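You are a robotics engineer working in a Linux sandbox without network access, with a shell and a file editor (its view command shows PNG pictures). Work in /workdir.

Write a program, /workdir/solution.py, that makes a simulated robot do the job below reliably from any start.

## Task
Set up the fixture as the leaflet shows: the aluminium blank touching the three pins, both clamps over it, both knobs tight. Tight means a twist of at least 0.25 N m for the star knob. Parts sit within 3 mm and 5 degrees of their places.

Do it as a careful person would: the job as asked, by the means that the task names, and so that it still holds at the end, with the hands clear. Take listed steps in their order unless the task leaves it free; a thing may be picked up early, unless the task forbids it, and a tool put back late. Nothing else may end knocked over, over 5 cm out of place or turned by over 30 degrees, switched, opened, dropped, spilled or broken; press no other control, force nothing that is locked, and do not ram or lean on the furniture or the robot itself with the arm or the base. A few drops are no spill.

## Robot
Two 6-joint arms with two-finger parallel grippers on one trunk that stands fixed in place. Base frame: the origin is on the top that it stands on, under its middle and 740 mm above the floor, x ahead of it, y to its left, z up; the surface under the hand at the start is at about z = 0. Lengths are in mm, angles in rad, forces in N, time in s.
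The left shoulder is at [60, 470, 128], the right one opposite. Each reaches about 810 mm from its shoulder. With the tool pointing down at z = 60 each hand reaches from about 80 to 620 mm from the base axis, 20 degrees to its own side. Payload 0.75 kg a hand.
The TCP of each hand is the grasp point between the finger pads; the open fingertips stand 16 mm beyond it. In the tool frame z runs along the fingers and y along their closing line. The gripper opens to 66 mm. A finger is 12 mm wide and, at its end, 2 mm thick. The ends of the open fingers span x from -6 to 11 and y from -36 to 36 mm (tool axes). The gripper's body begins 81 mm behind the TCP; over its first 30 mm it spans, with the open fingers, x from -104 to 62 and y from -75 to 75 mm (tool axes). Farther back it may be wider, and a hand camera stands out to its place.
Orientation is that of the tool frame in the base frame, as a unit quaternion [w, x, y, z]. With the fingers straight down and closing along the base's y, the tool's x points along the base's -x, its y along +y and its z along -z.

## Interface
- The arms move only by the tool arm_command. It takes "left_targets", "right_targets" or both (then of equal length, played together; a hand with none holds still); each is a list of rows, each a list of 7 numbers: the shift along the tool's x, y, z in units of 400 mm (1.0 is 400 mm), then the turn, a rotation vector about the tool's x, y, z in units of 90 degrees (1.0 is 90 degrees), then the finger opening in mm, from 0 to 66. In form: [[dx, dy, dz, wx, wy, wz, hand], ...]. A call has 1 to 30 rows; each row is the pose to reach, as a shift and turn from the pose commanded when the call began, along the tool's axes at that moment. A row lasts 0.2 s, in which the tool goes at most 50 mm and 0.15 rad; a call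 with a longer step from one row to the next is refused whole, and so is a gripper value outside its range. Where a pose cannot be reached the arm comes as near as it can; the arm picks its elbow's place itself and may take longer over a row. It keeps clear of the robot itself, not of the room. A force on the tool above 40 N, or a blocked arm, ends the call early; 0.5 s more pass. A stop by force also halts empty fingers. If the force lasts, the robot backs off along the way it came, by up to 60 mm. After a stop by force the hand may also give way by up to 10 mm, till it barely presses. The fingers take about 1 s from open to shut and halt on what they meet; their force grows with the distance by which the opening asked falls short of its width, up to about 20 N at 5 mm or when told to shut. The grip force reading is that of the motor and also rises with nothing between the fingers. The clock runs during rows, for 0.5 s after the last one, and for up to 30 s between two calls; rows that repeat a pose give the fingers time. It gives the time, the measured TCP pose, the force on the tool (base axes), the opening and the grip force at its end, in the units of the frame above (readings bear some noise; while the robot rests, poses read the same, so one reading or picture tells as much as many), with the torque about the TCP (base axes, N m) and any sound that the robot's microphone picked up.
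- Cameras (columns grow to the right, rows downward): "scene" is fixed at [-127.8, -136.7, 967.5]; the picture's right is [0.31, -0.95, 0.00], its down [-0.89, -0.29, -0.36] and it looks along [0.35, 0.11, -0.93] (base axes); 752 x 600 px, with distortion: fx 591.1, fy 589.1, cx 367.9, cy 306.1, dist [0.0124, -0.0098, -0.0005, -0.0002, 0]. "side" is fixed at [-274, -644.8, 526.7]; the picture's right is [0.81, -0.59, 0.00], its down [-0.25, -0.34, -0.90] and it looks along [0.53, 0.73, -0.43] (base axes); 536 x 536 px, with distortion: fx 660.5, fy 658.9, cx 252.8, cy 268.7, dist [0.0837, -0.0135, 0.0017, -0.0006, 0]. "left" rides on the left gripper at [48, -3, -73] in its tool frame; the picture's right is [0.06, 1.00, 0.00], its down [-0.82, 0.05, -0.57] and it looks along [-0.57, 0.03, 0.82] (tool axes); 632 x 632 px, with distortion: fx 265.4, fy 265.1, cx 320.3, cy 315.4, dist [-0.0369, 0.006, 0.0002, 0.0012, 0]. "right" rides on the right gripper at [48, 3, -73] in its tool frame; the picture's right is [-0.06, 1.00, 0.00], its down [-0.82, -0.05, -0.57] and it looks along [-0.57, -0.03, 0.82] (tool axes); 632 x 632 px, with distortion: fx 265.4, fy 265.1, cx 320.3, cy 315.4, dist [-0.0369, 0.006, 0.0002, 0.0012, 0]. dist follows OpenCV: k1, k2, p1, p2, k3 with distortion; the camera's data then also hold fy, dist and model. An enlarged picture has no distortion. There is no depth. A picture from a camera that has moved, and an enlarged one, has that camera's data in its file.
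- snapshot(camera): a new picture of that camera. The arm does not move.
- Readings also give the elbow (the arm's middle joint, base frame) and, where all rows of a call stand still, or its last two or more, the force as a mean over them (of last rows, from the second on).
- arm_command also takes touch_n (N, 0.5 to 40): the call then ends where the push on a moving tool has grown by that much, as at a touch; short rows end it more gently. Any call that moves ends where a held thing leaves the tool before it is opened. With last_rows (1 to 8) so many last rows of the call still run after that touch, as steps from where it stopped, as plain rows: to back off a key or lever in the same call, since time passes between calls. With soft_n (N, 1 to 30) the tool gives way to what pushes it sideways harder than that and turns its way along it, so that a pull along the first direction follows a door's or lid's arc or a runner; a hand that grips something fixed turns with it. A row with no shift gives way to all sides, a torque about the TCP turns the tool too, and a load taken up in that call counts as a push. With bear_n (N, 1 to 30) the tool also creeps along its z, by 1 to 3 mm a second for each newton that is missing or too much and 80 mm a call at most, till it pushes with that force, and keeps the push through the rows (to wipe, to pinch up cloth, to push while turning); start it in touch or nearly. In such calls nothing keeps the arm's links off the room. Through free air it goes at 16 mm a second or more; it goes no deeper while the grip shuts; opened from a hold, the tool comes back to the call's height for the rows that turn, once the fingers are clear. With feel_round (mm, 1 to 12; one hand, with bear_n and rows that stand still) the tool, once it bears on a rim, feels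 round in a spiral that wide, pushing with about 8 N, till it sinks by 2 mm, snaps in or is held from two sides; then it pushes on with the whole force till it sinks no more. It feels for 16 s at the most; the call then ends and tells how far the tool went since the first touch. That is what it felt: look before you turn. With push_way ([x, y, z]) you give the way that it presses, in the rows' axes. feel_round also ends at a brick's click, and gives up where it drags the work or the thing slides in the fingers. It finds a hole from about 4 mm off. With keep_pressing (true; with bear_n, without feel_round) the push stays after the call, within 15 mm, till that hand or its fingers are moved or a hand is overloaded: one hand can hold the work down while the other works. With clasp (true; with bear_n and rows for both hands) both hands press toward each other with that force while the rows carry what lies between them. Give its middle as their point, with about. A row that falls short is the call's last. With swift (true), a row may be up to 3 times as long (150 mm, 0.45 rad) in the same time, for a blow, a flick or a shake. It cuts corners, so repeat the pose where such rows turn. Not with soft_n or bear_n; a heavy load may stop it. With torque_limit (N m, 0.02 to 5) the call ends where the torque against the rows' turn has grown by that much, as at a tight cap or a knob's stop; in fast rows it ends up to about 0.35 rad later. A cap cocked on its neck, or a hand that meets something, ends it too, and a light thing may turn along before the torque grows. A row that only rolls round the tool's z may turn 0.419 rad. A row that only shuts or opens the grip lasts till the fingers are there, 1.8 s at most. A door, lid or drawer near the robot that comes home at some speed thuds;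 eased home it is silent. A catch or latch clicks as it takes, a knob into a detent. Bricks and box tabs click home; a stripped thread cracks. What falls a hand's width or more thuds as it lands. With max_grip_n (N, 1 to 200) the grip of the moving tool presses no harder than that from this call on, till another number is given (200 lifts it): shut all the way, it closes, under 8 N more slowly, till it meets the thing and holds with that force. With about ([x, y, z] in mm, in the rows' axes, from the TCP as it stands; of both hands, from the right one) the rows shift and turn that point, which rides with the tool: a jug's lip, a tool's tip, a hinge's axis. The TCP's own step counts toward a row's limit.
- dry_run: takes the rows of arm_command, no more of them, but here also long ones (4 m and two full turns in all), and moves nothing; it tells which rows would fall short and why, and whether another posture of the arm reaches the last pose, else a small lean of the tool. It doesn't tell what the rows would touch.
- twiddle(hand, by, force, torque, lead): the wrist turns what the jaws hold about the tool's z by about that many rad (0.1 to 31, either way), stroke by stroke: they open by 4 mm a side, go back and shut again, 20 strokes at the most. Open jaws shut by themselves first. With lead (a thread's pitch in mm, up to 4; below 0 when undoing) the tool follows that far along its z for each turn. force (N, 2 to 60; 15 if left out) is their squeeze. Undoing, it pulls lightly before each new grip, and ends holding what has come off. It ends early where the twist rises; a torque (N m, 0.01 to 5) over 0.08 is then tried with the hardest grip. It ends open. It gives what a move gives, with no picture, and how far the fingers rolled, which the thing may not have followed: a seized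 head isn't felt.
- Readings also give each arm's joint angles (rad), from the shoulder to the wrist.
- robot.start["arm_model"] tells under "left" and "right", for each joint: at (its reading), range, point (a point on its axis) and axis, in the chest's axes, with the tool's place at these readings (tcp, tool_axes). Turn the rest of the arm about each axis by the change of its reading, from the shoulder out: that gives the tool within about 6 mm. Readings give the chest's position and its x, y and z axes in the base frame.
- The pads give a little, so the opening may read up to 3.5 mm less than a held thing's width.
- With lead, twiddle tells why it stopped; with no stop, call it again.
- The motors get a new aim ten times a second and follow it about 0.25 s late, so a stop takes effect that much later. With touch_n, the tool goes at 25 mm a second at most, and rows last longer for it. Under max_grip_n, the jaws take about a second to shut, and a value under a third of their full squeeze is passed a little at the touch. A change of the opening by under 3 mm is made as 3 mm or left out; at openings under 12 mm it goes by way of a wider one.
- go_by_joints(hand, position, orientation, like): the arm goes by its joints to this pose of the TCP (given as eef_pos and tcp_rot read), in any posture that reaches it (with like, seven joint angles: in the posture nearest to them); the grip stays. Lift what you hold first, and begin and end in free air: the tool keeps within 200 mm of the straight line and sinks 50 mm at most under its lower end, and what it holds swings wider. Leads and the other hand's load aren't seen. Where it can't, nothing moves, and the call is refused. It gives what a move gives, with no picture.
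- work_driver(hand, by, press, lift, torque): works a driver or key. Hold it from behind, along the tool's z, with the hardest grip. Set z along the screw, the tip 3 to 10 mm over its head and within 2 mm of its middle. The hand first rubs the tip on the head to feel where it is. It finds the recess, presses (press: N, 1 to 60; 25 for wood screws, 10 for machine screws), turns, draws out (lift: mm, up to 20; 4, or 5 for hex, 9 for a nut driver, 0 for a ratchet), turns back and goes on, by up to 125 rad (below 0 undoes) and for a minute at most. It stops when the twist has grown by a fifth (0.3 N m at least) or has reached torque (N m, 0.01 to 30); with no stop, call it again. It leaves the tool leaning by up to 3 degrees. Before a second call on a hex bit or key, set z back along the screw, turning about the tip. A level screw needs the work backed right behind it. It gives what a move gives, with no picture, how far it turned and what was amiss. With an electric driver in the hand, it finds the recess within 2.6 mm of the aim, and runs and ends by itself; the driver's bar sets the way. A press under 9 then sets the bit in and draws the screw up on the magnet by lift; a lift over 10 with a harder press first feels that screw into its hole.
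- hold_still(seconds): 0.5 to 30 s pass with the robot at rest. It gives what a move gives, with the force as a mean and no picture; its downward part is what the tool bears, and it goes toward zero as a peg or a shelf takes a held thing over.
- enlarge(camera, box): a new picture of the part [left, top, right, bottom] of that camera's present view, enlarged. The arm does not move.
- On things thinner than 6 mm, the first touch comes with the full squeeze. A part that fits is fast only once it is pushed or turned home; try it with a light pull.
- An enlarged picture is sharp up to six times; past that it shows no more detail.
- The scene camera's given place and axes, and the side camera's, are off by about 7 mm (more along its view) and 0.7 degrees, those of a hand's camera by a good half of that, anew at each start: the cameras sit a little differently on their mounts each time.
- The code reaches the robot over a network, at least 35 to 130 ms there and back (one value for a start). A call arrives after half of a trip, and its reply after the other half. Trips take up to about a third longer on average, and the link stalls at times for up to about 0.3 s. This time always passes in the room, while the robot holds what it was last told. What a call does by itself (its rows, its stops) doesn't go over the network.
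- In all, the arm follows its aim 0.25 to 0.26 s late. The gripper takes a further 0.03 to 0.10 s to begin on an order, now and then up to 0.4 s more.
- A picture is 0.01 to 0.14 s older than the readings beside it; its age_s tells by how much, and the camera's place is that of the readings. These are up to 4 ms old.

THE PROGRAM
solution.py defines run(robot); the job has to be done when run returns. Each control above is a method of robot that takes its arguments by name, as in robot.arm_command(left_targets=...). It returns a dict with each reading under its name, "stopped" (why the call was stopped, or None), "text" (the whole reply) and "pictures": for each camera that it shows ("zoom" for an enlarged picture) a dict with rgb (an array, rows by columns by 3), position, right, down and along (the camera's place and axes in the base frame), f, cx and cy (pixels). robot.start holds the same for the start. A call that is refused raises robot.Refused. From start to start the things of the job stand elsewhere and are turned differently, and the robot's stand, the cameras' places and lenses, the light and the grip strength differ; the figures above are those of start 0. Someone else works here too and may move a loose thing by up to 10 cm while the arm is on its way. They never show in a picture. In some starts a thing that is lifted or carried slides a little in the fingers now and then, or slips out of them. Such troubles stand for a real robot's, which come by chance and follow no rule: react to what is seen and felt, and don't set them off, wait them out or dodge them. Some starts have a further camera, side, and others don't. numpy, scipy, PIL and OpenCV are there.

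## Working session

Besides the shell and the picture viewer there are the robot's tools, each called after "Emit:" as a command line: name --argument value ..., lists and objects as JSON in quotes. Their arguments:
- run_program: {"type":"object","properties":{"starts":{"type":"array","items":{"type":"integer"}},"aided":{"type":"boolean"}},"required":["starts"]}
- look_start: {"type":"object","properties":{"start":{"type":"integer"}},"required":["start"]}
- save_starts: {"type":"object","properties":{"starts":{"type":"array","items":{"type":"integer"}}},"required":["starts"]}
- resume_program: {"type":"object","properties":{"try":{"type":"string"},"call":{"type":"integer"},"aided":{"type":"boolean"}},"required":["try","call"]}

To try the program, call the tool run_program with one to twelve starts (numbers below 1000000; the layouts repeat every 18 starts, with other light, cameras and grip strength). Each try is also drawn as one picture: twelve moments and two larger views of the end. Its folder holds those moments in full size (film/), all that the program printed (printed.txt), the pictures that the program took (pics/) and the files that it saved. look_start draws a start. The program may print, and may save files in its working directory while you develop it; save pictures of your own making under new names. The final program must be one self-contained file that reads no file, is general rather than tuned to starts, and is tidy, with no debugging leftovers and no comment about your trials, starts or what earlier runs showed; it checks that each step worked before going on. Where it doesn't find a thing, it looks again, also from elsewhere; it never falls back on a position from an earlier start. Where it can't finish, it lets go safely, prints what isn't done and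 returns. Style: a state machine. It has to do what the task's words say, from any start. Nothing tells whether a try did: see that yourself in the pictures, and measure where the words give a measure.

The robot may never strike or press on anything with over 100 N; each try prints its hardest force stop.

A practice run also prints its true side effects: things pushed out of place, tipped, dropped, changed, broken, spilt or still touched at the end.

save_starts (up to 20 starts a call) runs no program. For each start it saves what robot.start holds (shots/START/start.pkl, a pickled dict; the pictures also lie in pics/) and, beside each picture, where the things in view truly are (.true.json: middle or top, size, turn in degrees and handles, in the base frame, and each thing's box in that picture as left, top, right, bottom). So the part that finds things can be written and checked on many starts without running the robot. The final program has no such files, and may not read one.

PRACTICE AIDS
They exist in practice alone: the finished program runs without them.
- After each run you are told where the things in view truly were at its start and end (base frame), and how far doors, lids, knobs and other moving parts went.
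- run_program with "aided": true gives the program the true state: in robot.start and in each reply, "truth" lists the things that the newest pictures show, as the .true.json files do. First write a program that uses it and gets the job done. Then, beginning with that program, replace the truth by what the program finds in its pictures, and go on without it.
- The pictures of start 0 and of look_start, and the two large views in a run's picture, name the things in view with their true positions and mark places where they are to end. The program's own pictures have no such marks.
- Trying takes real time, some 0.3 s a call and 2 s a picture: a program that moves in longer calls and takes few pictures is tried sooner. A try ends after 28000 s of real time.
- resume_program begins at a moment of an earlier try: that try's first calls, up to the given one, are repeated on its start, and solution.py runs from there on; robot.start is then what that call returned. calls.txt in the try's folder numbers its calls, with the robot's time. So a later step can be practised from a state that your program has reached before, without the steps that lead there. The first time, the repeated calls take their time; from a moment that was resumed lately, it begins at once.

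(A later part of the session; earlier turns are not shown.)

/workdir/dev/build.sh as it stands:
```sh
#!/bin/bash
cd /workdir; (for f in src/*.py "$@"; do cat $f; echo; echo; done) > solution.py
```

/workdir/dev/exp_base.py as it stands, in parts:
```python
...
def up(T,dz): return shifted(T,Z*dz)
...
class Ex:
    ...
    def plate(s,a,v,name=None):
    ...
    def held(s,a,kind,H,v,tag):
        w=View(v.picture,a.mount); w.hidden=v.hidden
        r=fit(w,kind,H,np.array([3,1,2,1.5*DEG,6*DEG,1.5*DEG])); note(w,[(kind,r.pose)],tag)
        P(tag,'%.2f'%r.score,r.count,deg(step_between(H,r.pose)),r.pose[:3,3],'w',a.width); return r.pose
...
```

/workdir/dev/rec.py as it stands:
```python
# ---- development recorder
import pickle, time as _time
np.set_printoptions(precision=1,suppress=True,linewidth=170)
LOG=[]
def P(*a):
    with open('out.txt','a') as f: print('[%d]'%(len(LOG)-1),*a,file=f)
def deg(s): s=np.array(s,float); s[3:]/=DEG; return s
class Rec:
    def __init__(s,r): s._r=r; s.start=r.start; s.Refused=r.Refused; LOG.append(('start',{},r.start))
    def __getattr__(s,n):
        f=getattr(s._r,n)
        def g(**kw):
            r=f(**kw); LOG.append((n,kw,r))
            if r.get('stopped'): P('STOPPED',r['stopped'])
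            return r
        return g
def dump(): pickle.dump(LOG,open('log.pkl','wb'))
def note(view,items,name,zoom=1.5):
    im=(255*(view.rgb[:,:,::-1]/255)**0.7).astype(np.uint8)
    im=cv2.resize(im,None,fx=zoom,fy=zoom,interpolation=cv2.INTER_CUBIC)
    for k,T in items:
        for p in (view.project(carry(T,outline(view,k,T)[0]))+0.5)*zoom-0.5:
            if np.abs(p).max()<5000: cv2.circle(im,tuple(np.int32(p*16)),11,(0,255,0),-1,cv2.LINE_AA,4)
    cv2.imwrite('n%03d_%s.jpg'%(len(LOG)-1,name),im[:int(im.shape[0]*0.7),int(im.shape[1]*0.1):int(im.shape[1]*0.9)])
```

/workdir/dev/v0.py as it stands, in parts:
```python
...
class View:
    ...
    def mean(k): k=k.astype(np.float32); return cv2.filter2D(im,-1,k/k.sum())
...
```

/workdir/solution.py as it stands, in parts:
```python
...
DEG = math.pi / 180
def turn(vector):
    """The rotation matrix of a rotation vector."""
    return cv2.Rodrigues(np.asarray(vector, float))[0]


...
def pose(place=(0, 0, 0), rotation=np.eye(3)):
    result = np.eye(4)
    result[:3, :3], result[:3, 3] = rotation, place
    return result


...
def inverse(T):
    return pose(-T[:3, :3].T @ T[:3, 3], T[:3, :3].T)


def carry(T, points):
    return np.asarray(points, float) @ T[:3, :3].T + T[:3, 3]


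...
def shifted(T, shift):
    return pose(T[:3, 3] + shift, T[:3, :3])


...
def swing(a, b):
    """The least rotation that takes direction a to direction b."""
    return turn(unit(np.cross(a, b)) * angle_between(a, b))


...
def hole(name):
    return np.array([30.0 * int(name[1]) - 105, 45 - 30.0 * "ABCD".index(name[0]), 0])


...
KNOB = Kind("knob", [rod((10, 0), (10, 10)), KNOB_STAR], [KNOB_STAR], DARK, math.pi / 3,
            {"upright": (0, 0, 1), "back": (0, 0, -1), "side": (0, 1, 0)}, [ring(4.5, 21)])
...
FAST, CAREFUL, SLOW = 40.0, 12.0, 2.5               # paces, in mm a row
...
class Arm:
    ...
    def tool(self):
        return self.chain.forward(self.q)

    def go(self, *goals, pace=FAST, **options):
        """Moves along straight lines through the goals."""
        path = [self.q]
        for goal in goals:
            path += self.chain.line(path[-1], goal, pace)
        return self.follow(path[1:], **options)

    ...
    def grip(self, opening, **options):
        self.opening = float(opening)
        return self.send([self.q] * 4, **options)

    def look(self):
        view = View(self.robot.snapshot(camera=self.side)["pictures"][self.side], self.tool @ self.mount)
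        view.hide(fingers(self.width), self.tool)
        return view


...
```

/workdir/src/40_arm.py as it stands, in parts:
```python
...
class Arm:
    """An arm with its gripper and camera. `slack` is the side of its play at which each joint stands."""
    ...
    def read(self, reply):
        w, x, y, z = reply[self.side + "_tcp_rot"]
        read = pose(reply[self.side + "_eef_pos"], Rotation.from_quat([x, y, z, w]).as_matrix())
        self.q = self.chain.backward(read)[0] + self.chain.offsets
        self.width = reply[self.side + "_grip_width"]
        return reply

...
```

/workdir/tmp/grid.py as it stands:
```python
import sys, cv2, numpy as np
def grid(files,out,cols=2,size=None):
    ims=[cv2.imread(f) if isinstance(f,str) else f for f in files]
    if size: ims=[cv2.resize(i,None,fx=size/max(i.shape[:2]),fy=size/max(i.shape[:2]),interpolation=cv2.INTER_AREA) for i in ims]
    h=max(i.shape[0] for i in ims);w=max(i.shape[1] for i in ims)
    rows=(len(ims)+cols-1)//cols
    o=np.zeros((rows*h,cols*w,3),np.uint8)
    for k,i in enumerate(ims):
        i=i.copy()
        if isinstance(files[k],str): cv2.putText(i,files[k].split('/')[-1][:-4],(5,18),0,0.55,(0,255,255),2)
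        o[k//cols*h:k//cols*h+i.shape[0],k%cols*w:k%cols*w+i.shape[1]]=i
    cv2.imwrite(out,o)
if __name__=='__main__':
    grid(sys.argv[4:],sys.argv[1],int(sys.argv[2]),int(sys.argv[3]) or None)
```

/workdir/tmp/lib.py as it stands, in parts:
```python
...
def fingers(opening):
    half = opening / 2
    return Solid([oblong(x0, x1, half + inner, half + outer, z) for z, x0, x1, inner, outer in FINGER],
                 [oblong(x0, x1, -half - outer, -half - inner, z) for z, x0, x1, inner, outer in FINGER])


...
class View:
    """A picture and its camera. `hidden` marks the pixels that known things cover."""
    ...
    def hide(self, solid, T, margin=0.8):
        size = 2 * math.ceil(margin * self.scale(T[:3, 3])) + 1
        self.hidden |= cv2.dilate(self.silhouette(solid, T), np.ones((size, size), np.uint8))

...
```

View /workdir/tmp/g.jpg

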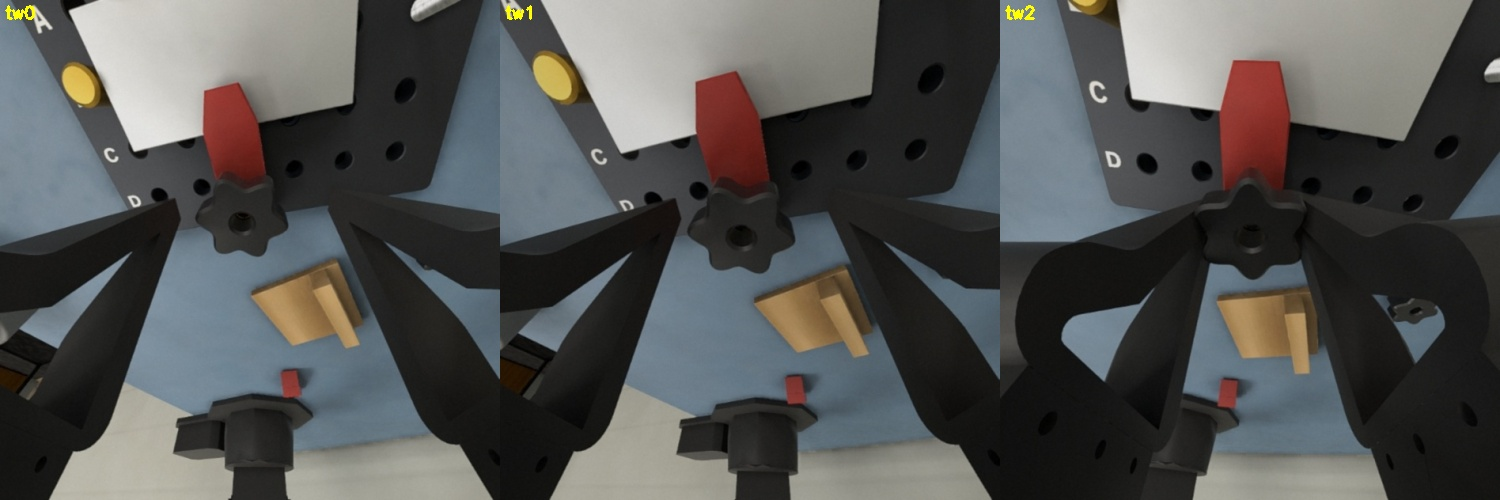

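```bash
cd /workdir && cat > dev/replay.py <<'EOF'
class Replay:
    def __init__(s,robot,folder,upto):
        s._r=robot; s._log=pickle.load(open('/workdir/runs/%s/log.pkl'%folder,'rb')); s.start=s._log[0][2]; s.Refused=robot.Refused; s._k=0; s._upto=upto
    def __getattr__(s,n):
        def g(**kw):
            if s._k<s._upto:
                s._k+=1; name,_,r=s._log[s._k]
                assert name==n,(s._k,name,n)
                if isinstance(r,Exception): raise r
                return r
            return getattr(s._r,n)(**kw)
        return g
EOF
sed -e 's/^        break$/        tighten(e,R,H,goal); break/' dev/e1.py > dev/e4.py
cat >> dev/e4.py <<'EOF'
def tighten(e,a,H,goal):
    def show(tag):
        rep=[l[2] for l in LOG if 'right_force' in l[2]][-1]
        P(tag,'t %.0f'%rep['time_s'],'knob',carry(inverse(e.rig.plate),(a.tool@H)[:3,3]),'roll %.2f'%a.q[5],'F',np.array(rep['right_force']),'M',rep['right_moment'],'w',a.width,rep['right_grasp_force'])
    base=a.tool; show('begin')
    K=e.rig.plate@pose(hole('D3')+Z*39); K=pose(K[:3,3],(a.tool@H)[:3,:3]); K[:3,:3]=swing(K[:3,2],Z)@K[:3,:3]
    G=K@inverse(H); total=0
    def turned(G,angle,drop): return shifted(pose(K[:3,3])@pose(rotation=turn(-Z*angle))@pose(-K[:3,3])@G,-Z*drop)
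    for k in range(9):
        span=300*DEG; r0=a.q[5]
        try:
            a.go(*[turned(G,span*j/4,(total+span*j/4)/(2*math.pi)*1.25) for j in range(1,5)],torque_limit=0.3)
        except Stopped as s: P('stop',s); a.slack[:]=0; show('stopped'); tight=True
        else: tight=False
        total+=a.q[5]-r0; show('stroke %d total %.1f'%(k,total))
        v=a.look(); e.held(a,KNOB,H,v,'tw')
        if tight:
            for j in range(5):
                a.go(turned(a.tool,0.12,0)); show('more')
            v=a.look(); e.held(a,KNOB,H,v,'tw')
            a.grip(54); show('open'); break
        a.grip(54); show('open')
        drop=total/(2*math.pi)*1.25
        a.go(*[turned(G,span*j/4,drop) for j in (3,2,1,0)]); show('back')
        a.grip(0); show('shut')
    a.go(up(a.tool,60),pace=CAREFUL); a.look()
_run=run
def run(robot): _run(Replay(robot,'011_start22',321))
EOF
dev/build.sh dev/rec.py dev/replay.py dev/exp_base.py dev/e4.py; diff <(sed -n 1,700p solution.py) <(sed -n 1,700p runs/011_start22/solution.py) | head
```

```text
(no output)
```

Emit:
resume_program --try "011_start22" --call 321

```text
start 22: the program ran to its end; ended at 643 s after 60 calls; force stops 0; side effects: none; picture: runs/013_start22/film.png
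truly, at the start (base frame, mm): fixture plate middle [317.0, -2.0, 32.0], turned -19.0 degrees; locating pin middle [148.0, 183.0, 19.0], turned 11.0 degrees; locating pin middle [150.0, -9.0, 19.0], turned -97.0 degrees; locating pin middle [134.0, 108.0, 19.0], turned -15.0 degrees; aluminium blank middle [368.0, 261.0, 10.0], turned -130.0 degrees; strap clamp middle [123.0, -87.0, 7.0], turned -162.0 degrees; strap clamp middle [185.0, -353.0, 7.0], turned 164.0 degrees; star knob middle [302.0, -292.0, 11.0], turned 158.0 degrees; star knob middle [394.0, -162.0, 11.0], turned -80.0 degrees; clamp rest middle [275.0, -195.0, 14.0], turned -90.0 degrees; pin rack middle [248.0, 210.0, 9.0], turned -90.0 degrees; fixture leaflet middle [571.0, -7.0, 133.0], turned -87.0 degrees; brass thumb nut middle [328.0, 430.0, 8.0], turned -90.0 degrees; flanged bush middle [248.0, 430.0, 11.0], turned -90.0 degrees; brass thumb nut middle [338.0, 495.0, 8.0], turned -90.0 degrees
truly, at the end (base frame, mm): fixture plate middle [317.0, -2.0, 32.0], turned -19.0 degrees; locating pin middle [289.0, 55.0, 22.0], turned 168.0 degrees; locating pin middle [346.0, 36.0, 22.0], turned -52.0 degrees; locating pin middle [251.0, 36.0, 22.0], turned 134.0 degrees; aluminium blank middle [308.0, 13.0, 26.0], turned 161.0 degrees; strap clamp middle [292.0, -29.0, 32.0], turned -19.0 degrees; strap clamp middle [185.0, -353.0, 7.0], turned 164.0 degrees; star knob middle [288.0, -40.0, 59.0], turned -2.0 degrees; star knob middle [394.0, -162.0, 11.0], turned -80.0 degrees; clamp rest middle [275.0, -195.0, 14.0], turned -90.0 degrees; steel roller middle [268.0, 511.0, 20.0], turned -90.0 degrees; steel roller middle [228.0, 511.0, 20.0], turned -90.0 degrees; steel roller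 middle [268.0, 547.0, 20.0], turned -90.0 degrees; flanged bush middle [248.0, 430.0, 11.0], turned -90.0 degrees; steel roller middle [228.0, 547.0, 20.0], turned -90.0 degrees; fixture leaflet middle [571.0, -7.0, 133.0], turned -87.0 degrees
```

```bash
cd /workdir && awk -F'[][]' '$2>=321' runs/013_start22/out.txt | cut -c1-200; ls runs/013_start22/*tw*.jpg; python3 tmp/grid.py tmp/g.jpg 4 400 runs/013_start22/*tw.jpg
```

```text
[321] knob_on 0.60 86 [-0.6 -0.1 -0.3  0.1 -2.3  0.1] [-0.5  0.1 27.1] w 32.2
[321] begin t 439 knob [-15.2 -45.2  39. ] roll -2.69 F [-0.1 -1.8 15.1] M [-0.19, 0.08, 0.03] w 32.2 20.7
[323] stroke 0 total 5.2 t 456 knob [-15.2 -44.8  37.5] roll 2.54 F [-2.1 -3.6  4.8] M [0.12, -0.07, 0.13] w 32.2 21.0
[324] tw 0.71 87 [-0.2  0.  -0.7 -0.  -0.4  0.3] [-0.1  0.1 26.6] w 32.2
[325] open t 458 knob [-14.5 -43.5  36.2] roll 2.54 F [-1.7 -2.3  1.6] M [0.02, -0.03, 0.09] w 54.3 0.2
[327] back t 469 knob [-16.4 -47.   28.1] roll -2.69 F [ 1.2  3.8 -1.7] M [-0.05, -0.05, -0.05] w 54.3 0.1
[328] shut t 470 knob [-16.6 -47.   28.1] roll -2.69 F [1.5 4.1 0.3] M [-0.23, -0.05, -0.08] w 32.2 21.1
[330] stroke 1 total 10.5 t 482 knob [-14.7 -47.5  29.5] roll 2.54 F [ 5.1  7.7 -1.8] M [-0.15, 0.21, 0.1] w 32.2 21.3
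[331] tw 0.52 90 [-0.3  0.3 -4.5  0.8 -2.4 -0.7] [-0.3  0.5 22.8] w 32.2
[332] open t 484 knob [-14.6 -45.9  34.7] roll 2.54 F [ 3.3  5.8 -1.8] M [-0.13, 0.0, 0.0] w 54.3 0.0
[334] back t 495 knob [-17.1 -43.6  38.8] roll -2.68 F [ 1.7  4.7 -1.5] M [0.09, 0.0, -0.06] w 54.3 0.1
[335] shut t 497 knob [-14.4 -43.4  38.9] roll -2.69 F [4.5 8.4 0.6] M [-0.18, -0.05, -0.07] w 32.2 20.5
[337] stroke 2 total 15.7 t 508 knob [-16.2 -43.9  37.8] roll 2.54 F [4.8 8.8 1. ] M [-0.13, -0.09, 0.14] w 32.2 20.5
[338] tw 0.66 99 [-1.6  0.4  2.   1.8  0.2 -3.7] [-1.5  0.5 29.3] w 32.2
[339] open t 510 knob [-16.6 -43.8  38. ] roll 2.54 F [-1.2 -1.2 -0.2] M [0.05, -0.11, -0.05] w 54.3 0.1
[341] back t 521 knob [-16.1 -46.   34. ] roll -2.69 F [ 4.   7.  -1.3] M [0.07, -0.08, -0.01] w 54.3 0.0
[342] shut t 523 knob [-16.  -45.5  34.1] roll -2.69 F [2.1 5.  0.8] M [0.03, 0.13, 0.0] w 32.5 21.3
[344] stroke 3 total 20.9 t 534 knob [-15.3 -46.1  33.6] roll 2.54 F [ 2.1  4.1 -2.1] M [-0.11, -0.18, 0.1] w 32.5 21.1
[345] tw 0.71 108 [ 0.7  0.3 -1.2  1.5  0.5 -3. ] [ 0.7  0.4 26.1] w 32.5
[346] open t 536 knob [-14.4 -45.9  33.7] roll 2.55 F [ 3.6  7.2 -1.8] M [-0.09, -0.04, 0.09] w 54.6 0.1
[348] back t 547 knob [-15.9 -44.2  35.3] roll -2.69 F [3.9 9.7 0. ] M [-0.11, 0.01, -0.08] w 54.6 0.1
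[349] shut t 548 knob [-16.  -45.5  35.7] roll -2.69 F [-0.8  0.8  0.2] M [0.06, 0.0, -0.04] w 32.2 21.1
[351] stroke 4 total 26.1 t 560 knob [-15.4 -46.1  34.6] roll 2.53 F [ 1.7  5.3 -0.4] M [-0.17, 0.03, 0.12] w 32.2 21.2
[352] tw 0.66 89 [ 0.5  0.2  1.2  1.3 -0.7 -2.7] [ 0.6  0.3 28.5] w 32.2
[353] open t 562 knob [-15.9 -46.2  34.7] roll 2.53 F [-0.7 -1.1 -1.1] M [0.06, -0.04, -0.06] w 54.3 0.0
[355] back t 574 knob [-14.  -41.5  33. ] roll -2.68 F [ 3.5  7.3 -1.2] M [-0.06, -0.05, -0.05] w 54.3 0.1
[356] shut t 575 knob [-14.3 -43.1  33.1] roll -2.68 F [3.2 8.2 0.4] M [-0.28, 0.05, -0.08] w 32.2 21.5
[358] stroke 5 total 31.4 t 586 knob [-16.6 -43.1  32.3] roll 2.54 F [1.9 6.4 0.4] M [-0.12, 0.15, 0.12] w 32.2 21.3
[359] tw 0.65 101 [-2.3  0.4 -0.1  1.7  0.  -3.3] [-2.3  0.5 27.2] w 32.2
[360] open t 588 knob [-16.9 -43.1  32.4] roll 2.54 F [-0.8 -1.   0. ] M [0.07, -0.08, -0.06] w 54.3 0.1
[362] back t 599 knob [-13.5 -45.9  33.1] roll -2.68 F [ 3.4  7.6 -0.8] M [-0.1, 0.0, -0.05] w 54.3 0.0
[363] shut t 601 knob [-15.8 -44.7  33. ] roll -2.68 F [1.6 6.7 0.4] M [-0.1, 0.02, -0.05] w 32.5 21.6
[365] stroke 6 total 36.6 t 612 knob [-15.8 -45.3  32. ] roll 2.53 F [ 2.1  8.2 -0.2] M [-0.14, 0.22, 0.08] w 32.5 20.6
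[366] tw 0.62 101 [-0.1  0.5  0.9  1.6  0.3 -3.1] [-0.1  0.6 28.2] w 32.5
[367] open t 614 knob [-16.1 -45.4  32.3] roll 2.54 F [-1.6 -1.1 -0.5] M [0.05, -0.12, -0.05] w 54.3 0.1
[369] back t 626 knob [-11.6 -44.9  30.6] roll -2.68 F [ 2.7  5.8 -0.9] M [0.11, 0.0, -0.03] w 54.3 0.0
[370] shut t 627 knob [-15.3 -44.3  30.9] roll -2.69 F [-0.5  3.7  0. ] M [0.04, -0.04, -0.08] w 32.5 21.1
[371] STOPPED stopped in row 15 (right hand): the torque grew by the amount asked; the commanded pose is now the measured one
[371] stop stopped in row 15 (right hand): the torque grew by the amount asked; the commanded pose is now the measured one
[371] stopped t 632 knob [-14.9 -44.5  30.8] roll -1.14 F [-0.7 -0.9 -0.3] M [-0.03, -0.07, -0.28] w 32.5 21.2
[371] stroke 7 total 38.1 t 632 knob [-14.9 -44.5  30.8] roll -1.14 F [-0.7 -0.9 -0.3] M [-0.03, -0.07, -0.28] w 32.5 21.2
[372] tw 0.43 86 [-1.8  0.3 -1.6  0.5 -7.1 -0.6] [-1.7  0.4 25.7] w 32.5
[373] more t 633 knob [-14.6 -45.1  30.8] roll -1.05 F [ -4.4 -11.    0. ] M [0.2, -0.11, 0.51] w 32.5 20.8
[374] more t 635 knob [-14.  -45.8  30.9] roll -0.93 F [-1.6 -5.6  2.5] M [0.09, 0.07, 0.58] w 33.0 21.3
[375] more t 636 knob [-12.8 -47.5  30.9] roll -0.81 F [-3.2 -9.   0.8] M [0.08, -0.3, 0.61] w 33.9 21.3
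[376] more t 638 knob [-11.8 -49.5  30.7] roll -0.69 F [ -4.8 -12.    0.9] M [0.12, -0.23, 0.52] w 34.7 20.7
[377] more t 639 knob [-12.5 -50.8  30.6] roll -0.58 F [-0.2 -5.3  7.3] M [-0.24, 0.11, 0.72] w 34.7 21.0
[378] tw 0.09 98 [ 1.8  0.2  0.2  0.1 -2.   0.1] [ 1.8  0.4 27.5] w 34.7
[379] open t 641 knob [-12.7 -50.9  30.6] roll -0.58 F [-0.8 -0.9 -1.9] M [0.07, -0.1, 0.01] w 53.8 0.1
runs/013_start22/n324_tw.jpg
runs/013_start22/n331_tw.jpg
runs/013_start22/n338_tw.jpg
runs/013_start22/n345_tw.jpg
runs/013_start22/n352_tw.jpg
runs/013_start22/n359_tw.jpg
runs/013_start22/n366_tw.jpg
runs/013_start22/n372_tw.jpg
runs/013_start22/n378_tw.jpg
```

View /workdir/tmp/g.jpg

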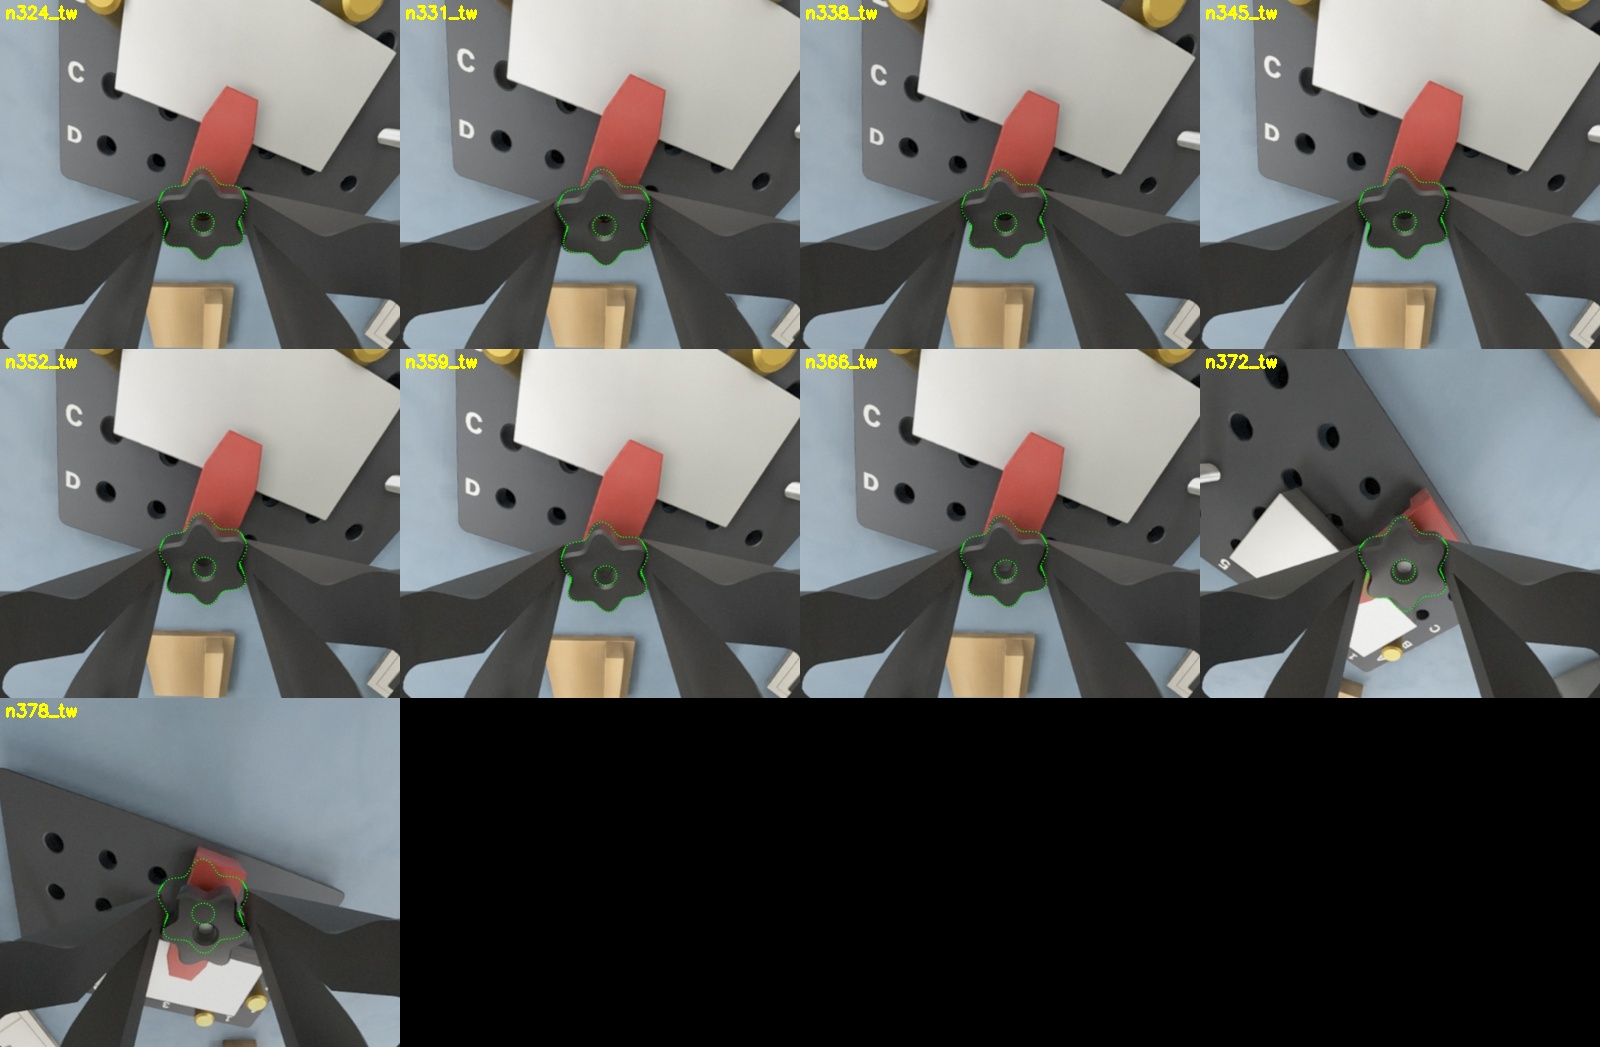

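```bash
cd /workdir && grep -n "clampD3\|final" runs/013_start22/out.txt | cut -c1-170; awk -F'[][]' '$2>=201 && $2<=228' runs/013_start22/out.txt | cut -c1-200; cat runs/013_start22/printed.txt | head; ls runs/013_start22/pics | tail -3; python3 tmp/grid.py tmp/g.jpg 3 520 runs/013_start22/n228*.jpg runs/013_start22/n304*.jpg $(ls runs/013_start22/pics/*right.png | tail -1)
```

```text
22:[40] final A2 0.85 [-0.2 -0.2 -1.2 -0.   0.2 -0. ]
40:[70] final A4 0.67 [ 0.1  0.1 -0.6  0.2  0.2 -0. ]
58:[116] final B1 0.83 [-0.  -0.1 -1.1  0.2  0.3 -0. ]
86:[180] final blank 1.00 [-0.3  0.4 -0.3 -0.  -0.1  0.1]
91:[191] clampD3 seen 1.00 [ 6.2 -1.7  0.1 -0.6  1.2  0.3]
92:[194] clampD3 seen 1.00 [-0.1  0.5  0.3  0.6 -0.5 -0.2] arm [-0.5 -0.2 -1.8 -0.2  0.2  0.1]
95:[201] clampD3_held 1.00 106 [-0.2  0.3  0.3  0.5 -0.2 -0. ] [-3.6  0.2 37.6] w 23.5
97:[205] clampD3_al 1.00 105 [ 0.4 -0.1 -0.3 -0.   0.8  0.1] [-3.2  0.1 37.4] w 23.5
101:[208] clampD3_al 1.00 106 [-0.2  0.   0.1  0.1  0.   0. ] [-3.3  0.1 37.5] w 23.5
108:[228] final clampD3 0.91 [-0.1  1.1 -0.1  1.9  0.3 -0.2]
126:[281] final clampB6 0.00 [ 0. -0.  0. -0.  0.  0.]
[201] clampD3_held 1.00 106 [-0.2  0.3  0.3  0.5 -0.2 -0. ] [-3.6  0.2 37.6] w 23.5
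[201] roll (array([ 1.1,  0.6,  1.3, -0. ,  1.3,  3. ]), np.float64(97.93619177485937))
[205] clampD3_al 1.00 105 [ 0.4 -0.1 -0.3 -0.   0.8  0.1] [-3.2  0.1 37.4] w 23.5
[205] plate 0.89 229 [ 0.3  0.9  0.9 -0.2 -0.1 -0. ]
[205] to go [ -0.6  -0.1 -43.6  -1.3   0.5   0.1]
[207] settled 2 [ 0.6 -0.2  0.2]
[208] clampD3_al 1.00 106 [-0.2  0.   0.1  0.1  0.   0. ] [-3.3  0.1 37.5] w 23.5
[208] plate 0.87 304 [ 0.3  0.5  0.7 -0.2  0.1  0.1]
[208] to go [ -0.2   0.2 -35.    0.1  -0.3   0.2]
[212] settled 4 [-0.2  0.  -0.7]
[215] press left -0.8 3 [ 0.1  0.2 -4.8] [-0.1 -0.7  0.9]
[225] home left 1.8 10 [ 0.1  0.2 -0.2] [-0.9 -1.3 11.9]
[228] plate 0.88 295 [ 0.3 -0.   0.2  0.   0.3  0. ]
[228] final clampD3 0.91 [-0.1  1.1 -0.1  1.9  0.3 -0.2]
427_right.png
430_right.json
430_right.png
```

View /workdir/tmp/g.jpg

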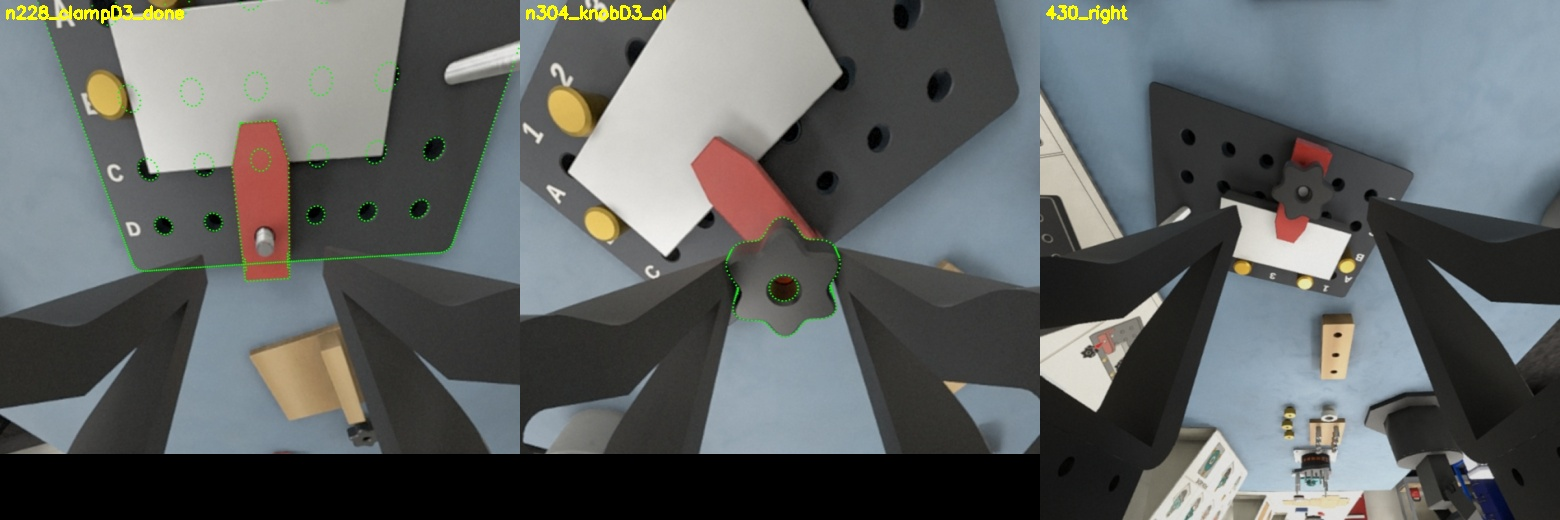

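Emit:
save_starts --starts '[108,109,110,111,112,113,114,115,116,117,118,119,120,121,122,123,124,125]'

```text
shots/108: start.pkl, pics/000_scene.true.json, pics/000_right.true.json, pics/000_left.true.json, pics/000_side.true.json
shots/109: start.pkl, pics/000_scene.true.json, pics/000_right.true.json, pics/000_left.true.json, pics/000_side.true.json
shots/110: start.pkl, pics/000_scene.true.json, pics/000_right.true.json, pics/000_left.true.json, pics/000_side.true.json
shots/111: start.pkl, pics/000_scene.true.json, pics/000_right.true.json, pics/000_left.true.json, pics/000_side.true.json
shots/112: start.pkl, pics/000_scene.true.json, pics/000_right.true.json, pics/000_left.true.json, pics/000_side.true.json
shots/113: start.pkl, pics/000_scene.true.json, pics/000_right.true.json, pics/000_left.true.json, pics/000_side.true.json
shots/114: start.pkl, pics/000_scene.true.json, pics/000_right.true.json, pics/000_left.true.json, pics/000_side.true.json
shots/115: start.pkl, pics/000_scene.true.json, pics/000_right.true.json, pics/000_left.true.json, pics/000_side.true.json
shots/116: start.pkl, pics/000_scene.true.json, pics/000_right.true.json, pics/000_left.true.json, pics/000_side.true.json
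shots/117: start.pkl, pics/000_scene.true.json, pics/000_right.true.json, pics/000_left.true.json, pics/000_side.true.json
shots/118: start.pkl, pics/000_scene.true.json, pics/000_right.true.json, pics/000_left.true.json, pics/000_side.true.json
shots/119: start.pkl, pics/000_scene.true.json, pics/000_right.true.json, pics/000_left.true.json, pics/000_side.true.json
shots/120: start.pkl, pics/000_scene.true.json, pics/000_right.true.json, pics/000_left.true.json, pics/000_side.true.json
shots/121: start.pkl, pics/000_scene.true.json, pics/000_right.true.json, pics/000_left.true.json, pics/000_side.true.json
shots/122: start.pkl, pics/000_scene.true.json, pics/000_right.true.json, pics/000_left.true.json, pics/000_side.true.json
shots/123: start.pkl, pics/000_scene.true.json, pics/000_right.true.json, pics/000_left.true.json, pics/000_side.true.json
shots/124: start.pkl, pics/000_scene.true.json, pics/000_right.true.json, pics/000_left.true.json, pics/000_side.true.json
shots/125: start.pkl, pics/000_scene.true.json, pics/000_right.true.json, pics/000_left.true.json, pics/000_side.true.json
```

Emit:
save_starts --starts '[126,127,128,129,130,131,132,133,134,135,136,137,138,139,140,141,142,143]'

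```text
shots/126: start.pkl, pics/000_scene.true.json, pics/000_right.true.json, pics/000_left.true.json, pics/000_side.true.json
shots/127: start.pkl, pics/000_scene.true.json, pics/000_right.true.json, pics/000_left.true.json, pics/000_side.true.json
shots/128: start.pkl, pics/000_scene.true.json, pics/000_right.true.json, pics/000_left.true.json, pics/000_side.true.json
shots/129: start.pkl, pics/000_scene.true.json, pics/000_right.true.json, pics/000_left.true.json, pics/000_side.true.json
shots/130: start.pkl, pics/000_scene.true.json, pics/000_right.true.json, pics/000_left.true.json, pics/000_side.true.json
shots/131: start.pkl, pics/000_scene.true.json, pics/000_right.true.json, pics/000_left.true.json, pics/000_side.true.json
shots/132: start.pkl, pics/000_scene.true.json, pics/000_right.true.json, pics/000_left.true.json, pics/000_side.true.json
shots/133: start.pkl, pics/000_scene.true.json, pics/000_right.true.json, pics/000_left.true.json, pics/000_side.true.json
shots/134: start.pkl, pics/000_scene.true.json, pics/000_right.true.json, pics/000_left.true.json, pics/000_side.true.json
shots/135: start.pkl, pics/000_scene.true.json, pics/000_right.true.json, pics/000_left.true.json, pics/000_side.true.json
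shots/136: start.pkl, pics/000_scene.true.json, pics/000_right.true.json, pics/000_left.true.json, pics/000_side.true.json
shots/137: start.pkl, pics/000_scene.true.json, pics/000_right.true.json, pics/000_left.true.json, pics/000_side.true.json
shots/138: start.pkl, pics/000_scene.true.json, pics/000_right.true.json, pics/000_left.true.json, pics/000_side.true.json
shots/139: start.pkl, pics/000_scene.true.json, pics/000_right.true.json, pics/000_left.true.json, pics/000_side.true.json
shots/140: start.pkl, pics/000_scene.true.json, pics/000_right.true.json, pics/000_left.true.json, pics/000_side.true.json
shots/141: start.pkl, pics/000_scene.true.json, pics/000_right.true.json, pics/000_left.true.json, pics/000_side.true.json
shots/142: start.pkl, pics/000_scene.true.json, pics/000_right.true.json, pics/000_left.true.json, pics/000_side.true.json
shots/143: start.pkl, pics/000_scene.true.json, pics/000_right.true.json, pics/000_left.true.json, pics/000_side.true.json
```

```bash
cd /workdir && cat > dev/layouts.py <<'EOF'
import glob, json
def things(n):
    out=[]
    for s in [k for k in range(200) if k%18==n%18]:
        for f in glob.glob('/workdir/shots/%d/pics/*.true.json'%s):
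            for t in json.load(open(f))['things']:
                if not any(u['name']==t['name'] and abs(u['centre'][0]-t['centre'][0])+abs(u['centre'][1]-t['centre'][1])<6 for u in out): out.append(t)
    return out
if __name__=='__main__':
    S={'fixture plate':'PL','locating pin':'p','aluminium blank':'B','strap clamp':'C','star knob':'K'}
    for n in range(18):
        T=things(n)
        print(n,' '.join('%s(%d,%d%s)'%(S[t['name']],*t['centre'][:2],(',y%d'%t['yaw'] if S[t['name']] in 'PLBC' else '')+(',z%d t%d'%(t['centre'][2],t['tilt']) if S[t['name']]=='C' and (t['tilt']!=18 or t['centre'][2]!=7) else '')) for k in S for t in T if t['name']==k))
    print({t['name']:(t['centre'],t['size']) for n in range(18) for t in things(n) if t['name'] not in S})
EOF
python3 dev/layouts.py
```

```text
0 PL(238,61,y-34) p(200,271) p(485,238) p(440,218) B(423,89,y-107) C(402,-211,y86) C(128,-132,y-67) K(453,-90) K(320,-271)
1 PL(238,50,y-90) p(121,142) p(383,184) p(254,272) B(358,336,y129) C(361,-160,y88) C(84,44,y134) K(414,-56) K(328,-104)
2 PL(370,-39,y104) p(172,156) p(132,25) p(118,244) B(341,185,y76) C(122,-92,y-177) C(87,-173,y68) K(221,-49) K(405,-383)
3 PL(243,-62,y-174) p(297,112) p(192,145) p(309,54) B(397,159,y77) C(361,-275,y68) C(154,-223,y77,z12 t26) K(432,-95) K(441,-211)
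4 PL(317,-2,y-19) p(148,183) p(150,-9) p(134,108) B(368,261,y-130) C(123,-86,y-162) C(185,-353,y164) K(302,-292) K(394,-162)
5 PL(223,-57,y-43) p(250,237) p(259,142) p(279,200) B(365,181,y-168) C(371,-401,y-2) C(149,-274,y-113,z11 t11) K(404,-187) K(357,-274)
6 PL(288,50,y-90) p(306,363) p(127,125) p(134,-57) B(468,321,y-8) C(415,10,y123) C(418,-195,y-3) K(334,198) K(423,-106)
7 PL(363,76,y170) p(190,315) p(433,224) p(421,274) B(338,290,y-63) C(135,129,y174) C(346,-176,y-89,z12 t90) K(323,-211) K(369,-267)
8 PL(270,-11,y175) p(206,341) p(151,254) p(471,-29) B(348,218,y-55) C(513,-264,y-54) C(399,-211,y-21) K(343,-374) K(125,-139)
9 PL(193,29,y12) p(146,157) p(202,347) p(344,-89) B(355,206,y93) C(391,-289,y4) C(268,-315,y-130) K(139,-224) K(307,-213)
10 PL(351,-47,y109) p(213,-75) p(183,20) p(329,205) B(404,213,y101) C(148,-237,y117) C(427,-238,y177) K(181,-327) K(147,-114)
11 PL(288,50,y-90) p(378,221) p(320,190) p(162,93) B(417,342,y-131) C(445,66,y-178) C(297,-346,y-146) K(382,-188) K(449,-13)
12 PL(269,-33,y89) p(123,-120) p(428,154) p(435,-185) B(351,246,y-103) C(249,-365,y-64) C(389,-363,y-169) K(177,-251) K(406,-98)
13 PL(288,-50,y-90) p(164,212) p(422,203) p(403,137) B(318,149,y-93) C(141,-80,y-161) C(450,-60,y-167) K(420,-367) K(372,-284)
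14 PL(207,-54,y79) p(185,179) p(76,-49) p(466,49) B(104,235,y92) C(330,-350,y170) C(416,-436,y-171) K(394,17) K(466,-281)
15 PL(288,50,y-90) p(433,195) p(144,231) p(206,378) B(348,296,y107) C(432,68,y141) C(315,-246,y-34) K(443,-31) K(167,-149)
16 PL(288,100,y-90) p(494,397) p(217,426) p(120,137) B(380,337,y-177) C(426,157,y-165) C(322,-100,y-47,z15 t18) K(402,5) K(130,-7)
17 PL(288,-50,y-90) p(162,184) p(116,-58) p(451,-89) B(367,172,y118) C(146,-130,y107) C(400,-295,y82) K(361,-200) K(58,-281)
{'clamp rest': ([275.0, -245.0, 14.0], [104.0, 88.0, 28.0]), 'pin rack': ([248.0, 160.0, 9.0], [136.0, 40.0, 18.0]), 'fixture leaflet': ([601.0, 42.0, 133.0], [420.0, 193.0, 265.0]), 'brass thumb nut': ([328.0, 380.0, 8.0], [24.0, 24.0, 15.0]), 'flanged bush': ([248.0, 380.0, 11.0], [33.0, 33.0, 21.0]), 'steel roller': ([268.0, 611.0, 20.0], [12.0, 12.0, 22.0])}
```

```bash
cd /workdir && python3 - <<'EOF'
exec(open('dev/dbg.py').read())
ids=list(range(18))+list(range(108,144))
st=[]
for n in ids:
    for h in ('left','right'):
        im=cv2.imread('shots/%d/pics/000_%s.png'%(n,h))[:,:,::-1].astype(float)
        t=np.median(im[:200].reshape(-1,3),0); st.append((n,h,*t))
st.sort(key=lambda s:s[3]); 
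print([(s[0],s[1][0],int(s[2]),int(s[3]),int(s[4])) for s in st[::6]])
st2=sorted(st,key=lambda s:s[4]/s[2]); print([(s[0],s[1][0],round(s[4]/s[2],2),round(s[3]/s[2],2)) for s in st2[::8]+st2[-2:]])
sel=[st[0],st[2],st[-1],st[-3],st2[0],st2[2],st2[-1],st2[-3]]
grid([cv2.imread('shots/%d/pics/000_%s.png'%s[:2]) for s in sel],'tmp/g.jpg',4,470)
EOF
```

```text
[(17, 'l', 78, 82, 81), (14, 'r', 76, 92, 106), (119, 'r', 87, 94, 85), (5, 'r', 82, 97, 108), (129, 'l', 89, 102, 111), (118, 'r', 90, 105, 110), (123, 'r', 101, 107, 104), (135, 'l', 90, 109, 122), (139, 'l', 108, 111, 108), (114, 'l', 100, 114, 122), (110, 'l', 102, 119, 134), (141, 'r', 99, 120, 129), (10, 'r', 112, 124, 134), (4, 'l', 119, 129, 128), (0, 'l', 109, 132, 141), (140, 'l', 113, 135, 152), (1, 'r', 120, 139, 128), (121, 'l', 133, 149, 150)]
[(114, 'r', np.float64(0.97), np.float64(1.09)), (12, 'l', np.float64(1.06), np.float64(1.12)), (130, 'r', np.float64(1.12), np.float64(1.09)), (11, 'r', np.float64(1.15), np.float64(1.16)), (3, 'r', np.float64(1.17), np.float64(1.16)), (13, 'l', np.float64(1.19), np.float64(1.17)), (118, 'r', np.float64(1.22), np.float64(1.17)), (124, 'l', np.float64(1.26), np.float64(1.16)), (0, 'l', np.float64(1.29), np.float64(1.21)), (141, 'r', np.float64(1.3), np.float64(1.21)), (7, 'l', np.float64(1.33), np.float64(1.23)), (137, 'r', np.float64(1.34), np.float64(1.2)), (8, 'l', np.float64(1.41), np.float64(1.23)), (11, 'l', np.float64(1.45), np.float64(1.26)), (135, 'r', np.float64(1.49), np.float64(1.27)), (142, 'r', np.float64(1.53), np.float64(1.28))]
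```

View /workdir/tmp/g.jpg

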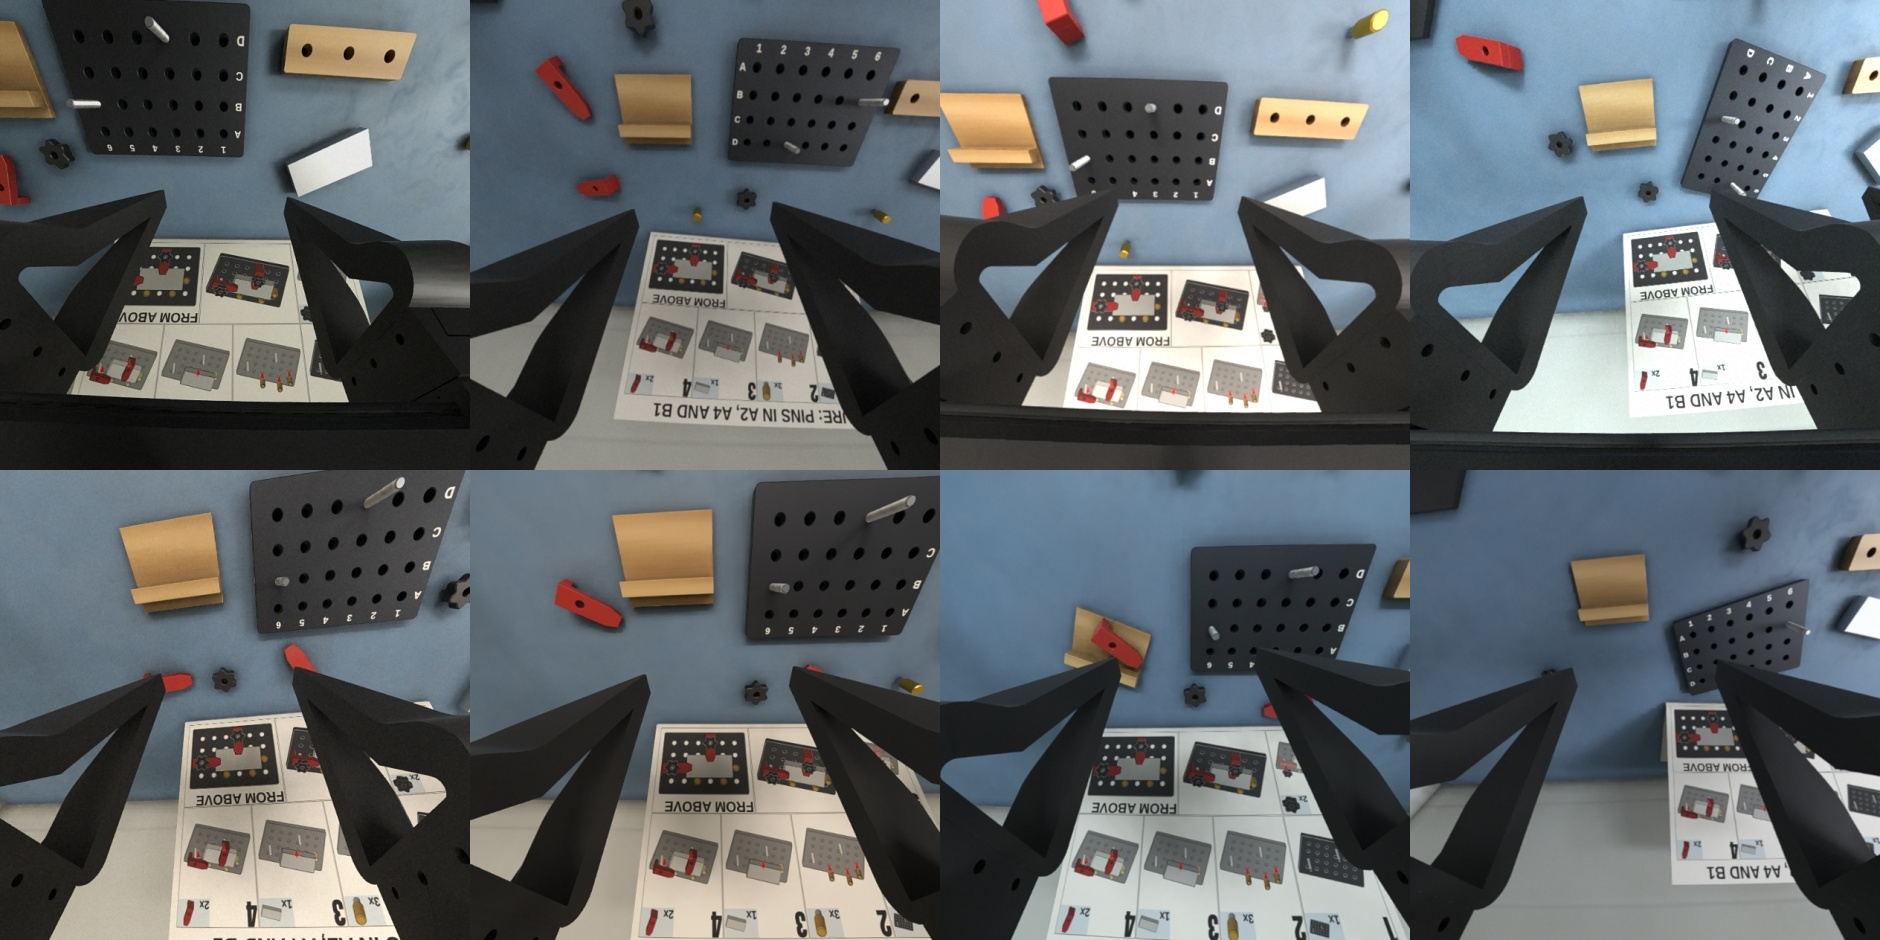

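```bash
cd /workdir && cat > tmp/col.py <<'EOF'
exec(open('dev/dbg.py').read())
ids=list(range(18))+list(range(108,144))
class FR:
    def __init__(s,st): s.start=st
data={k:[] for k in ('pin','blank','clamp','knob','wood','table','plate','nut')}
crops=[]
for n in ids:
    st=pickle.load(open('shots/%d/start.pkl'%n,'rb'))
    for h in ('left','right'):
        a=Arm(FR(st),h); v=View(st['pictures'][h]); v.hide(fingers(a.width),a.tool,3)
        T=json.load(open('shots/%d/pics/000_%s.true.json'%(n,h)))['things']
        L=np.log(cv2.GaussianBlur(v.rgb,(0,0),0.6)+6)
        free=np.zeros(v.hidden.shape,bool); free[:250]=1; free&=v.hidden==0
        tab=free.copy()
        for t in T:
            b=t['box']; tab[max(b[1]-4,0):b[3]+4,max(b[0]-4,0):b[2]+4]=0
        c=np.median(L[tab],0); L=L-c
        data['table'].append(L[tab][::37])
        for t in T:
            b=t['box']; name={'locating pin':'pin','aluminium blank':'blank','strap clamp':'clamp','star knob':'knob','clamp rest':'wood','pin rack':'wood','fixture plate':'plate','brass thumb nut':'nut'}.get(t['name'])
            if not name or b[3]>270 or min(b)<3 or b[2]>628: continue
            sub=L[b[1]:b[3]+1,b[0]:b[2]+1]; u=sub[...,2]-sub[...,0]; l=sub.mean(-1)
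            m={'pin':u<-0.7,'nut':u<-0.7,'wood':u<-0.6,'clamp':sub[...,0]-sub[...,1]>0.6,'blank':(l>0.2)&(u<-0.1)&(u>-0.7),'knob':l<-0.55,'plate':l<-0.3}[name]
            m=cv2.erode(m.astype(np.uint8),np.ones((3,3)))>0
            if m.sum()>10: data[name].append(sub[m][::max(1,m.sum()//200)])
            if name=='pin': crops.append(st['pictures'][h]['rgb'][max(0,(b[1]+b[3])//2-24):(b[1]+b[3])//2+24,max(0,(b[0]+b[2])//2-24):(b[0]+b[2])//2+24,::-1])
for k,d in data.items():
    if not d: continue
    D=np.concatenate(d); print(k,len(d))
    for nm,f in (('lum',lambda D:D.mean(1)),('R-B',lambda D:D[:,0]-D[:,2]),('R-G',lambda D:D[:,0]-D[:,1]),('G-B',lambda D:D[:,1]-D[:,2]),('Y',lambda D:2*D[:,1]-D[:,0]-D[:,2])):
        print('  ',nm,np.percentile(f(D),[0.5,5,50,95,99.5]),'medians',np.percentile([np.median(f(x)) for x in d],[0,10,90,100]))
grid([cv2.resize(c,(110,110),interpolation=cv2.INTER_CUBIC) for c in crops[:64]],'tmp/g.jpg',16)
EOF
python3 tmp/col.py
```

```text
Traceback (most recent call last):
  File "/workdir/tmp/col.py", line 16, in <module>
    b=t['box']; tab[max(b[1]-4,0):b[3]+4,max(b[0]-4,0):b[2]+4]=0
      ~^^^^^^^
KeyError: 'box'
```

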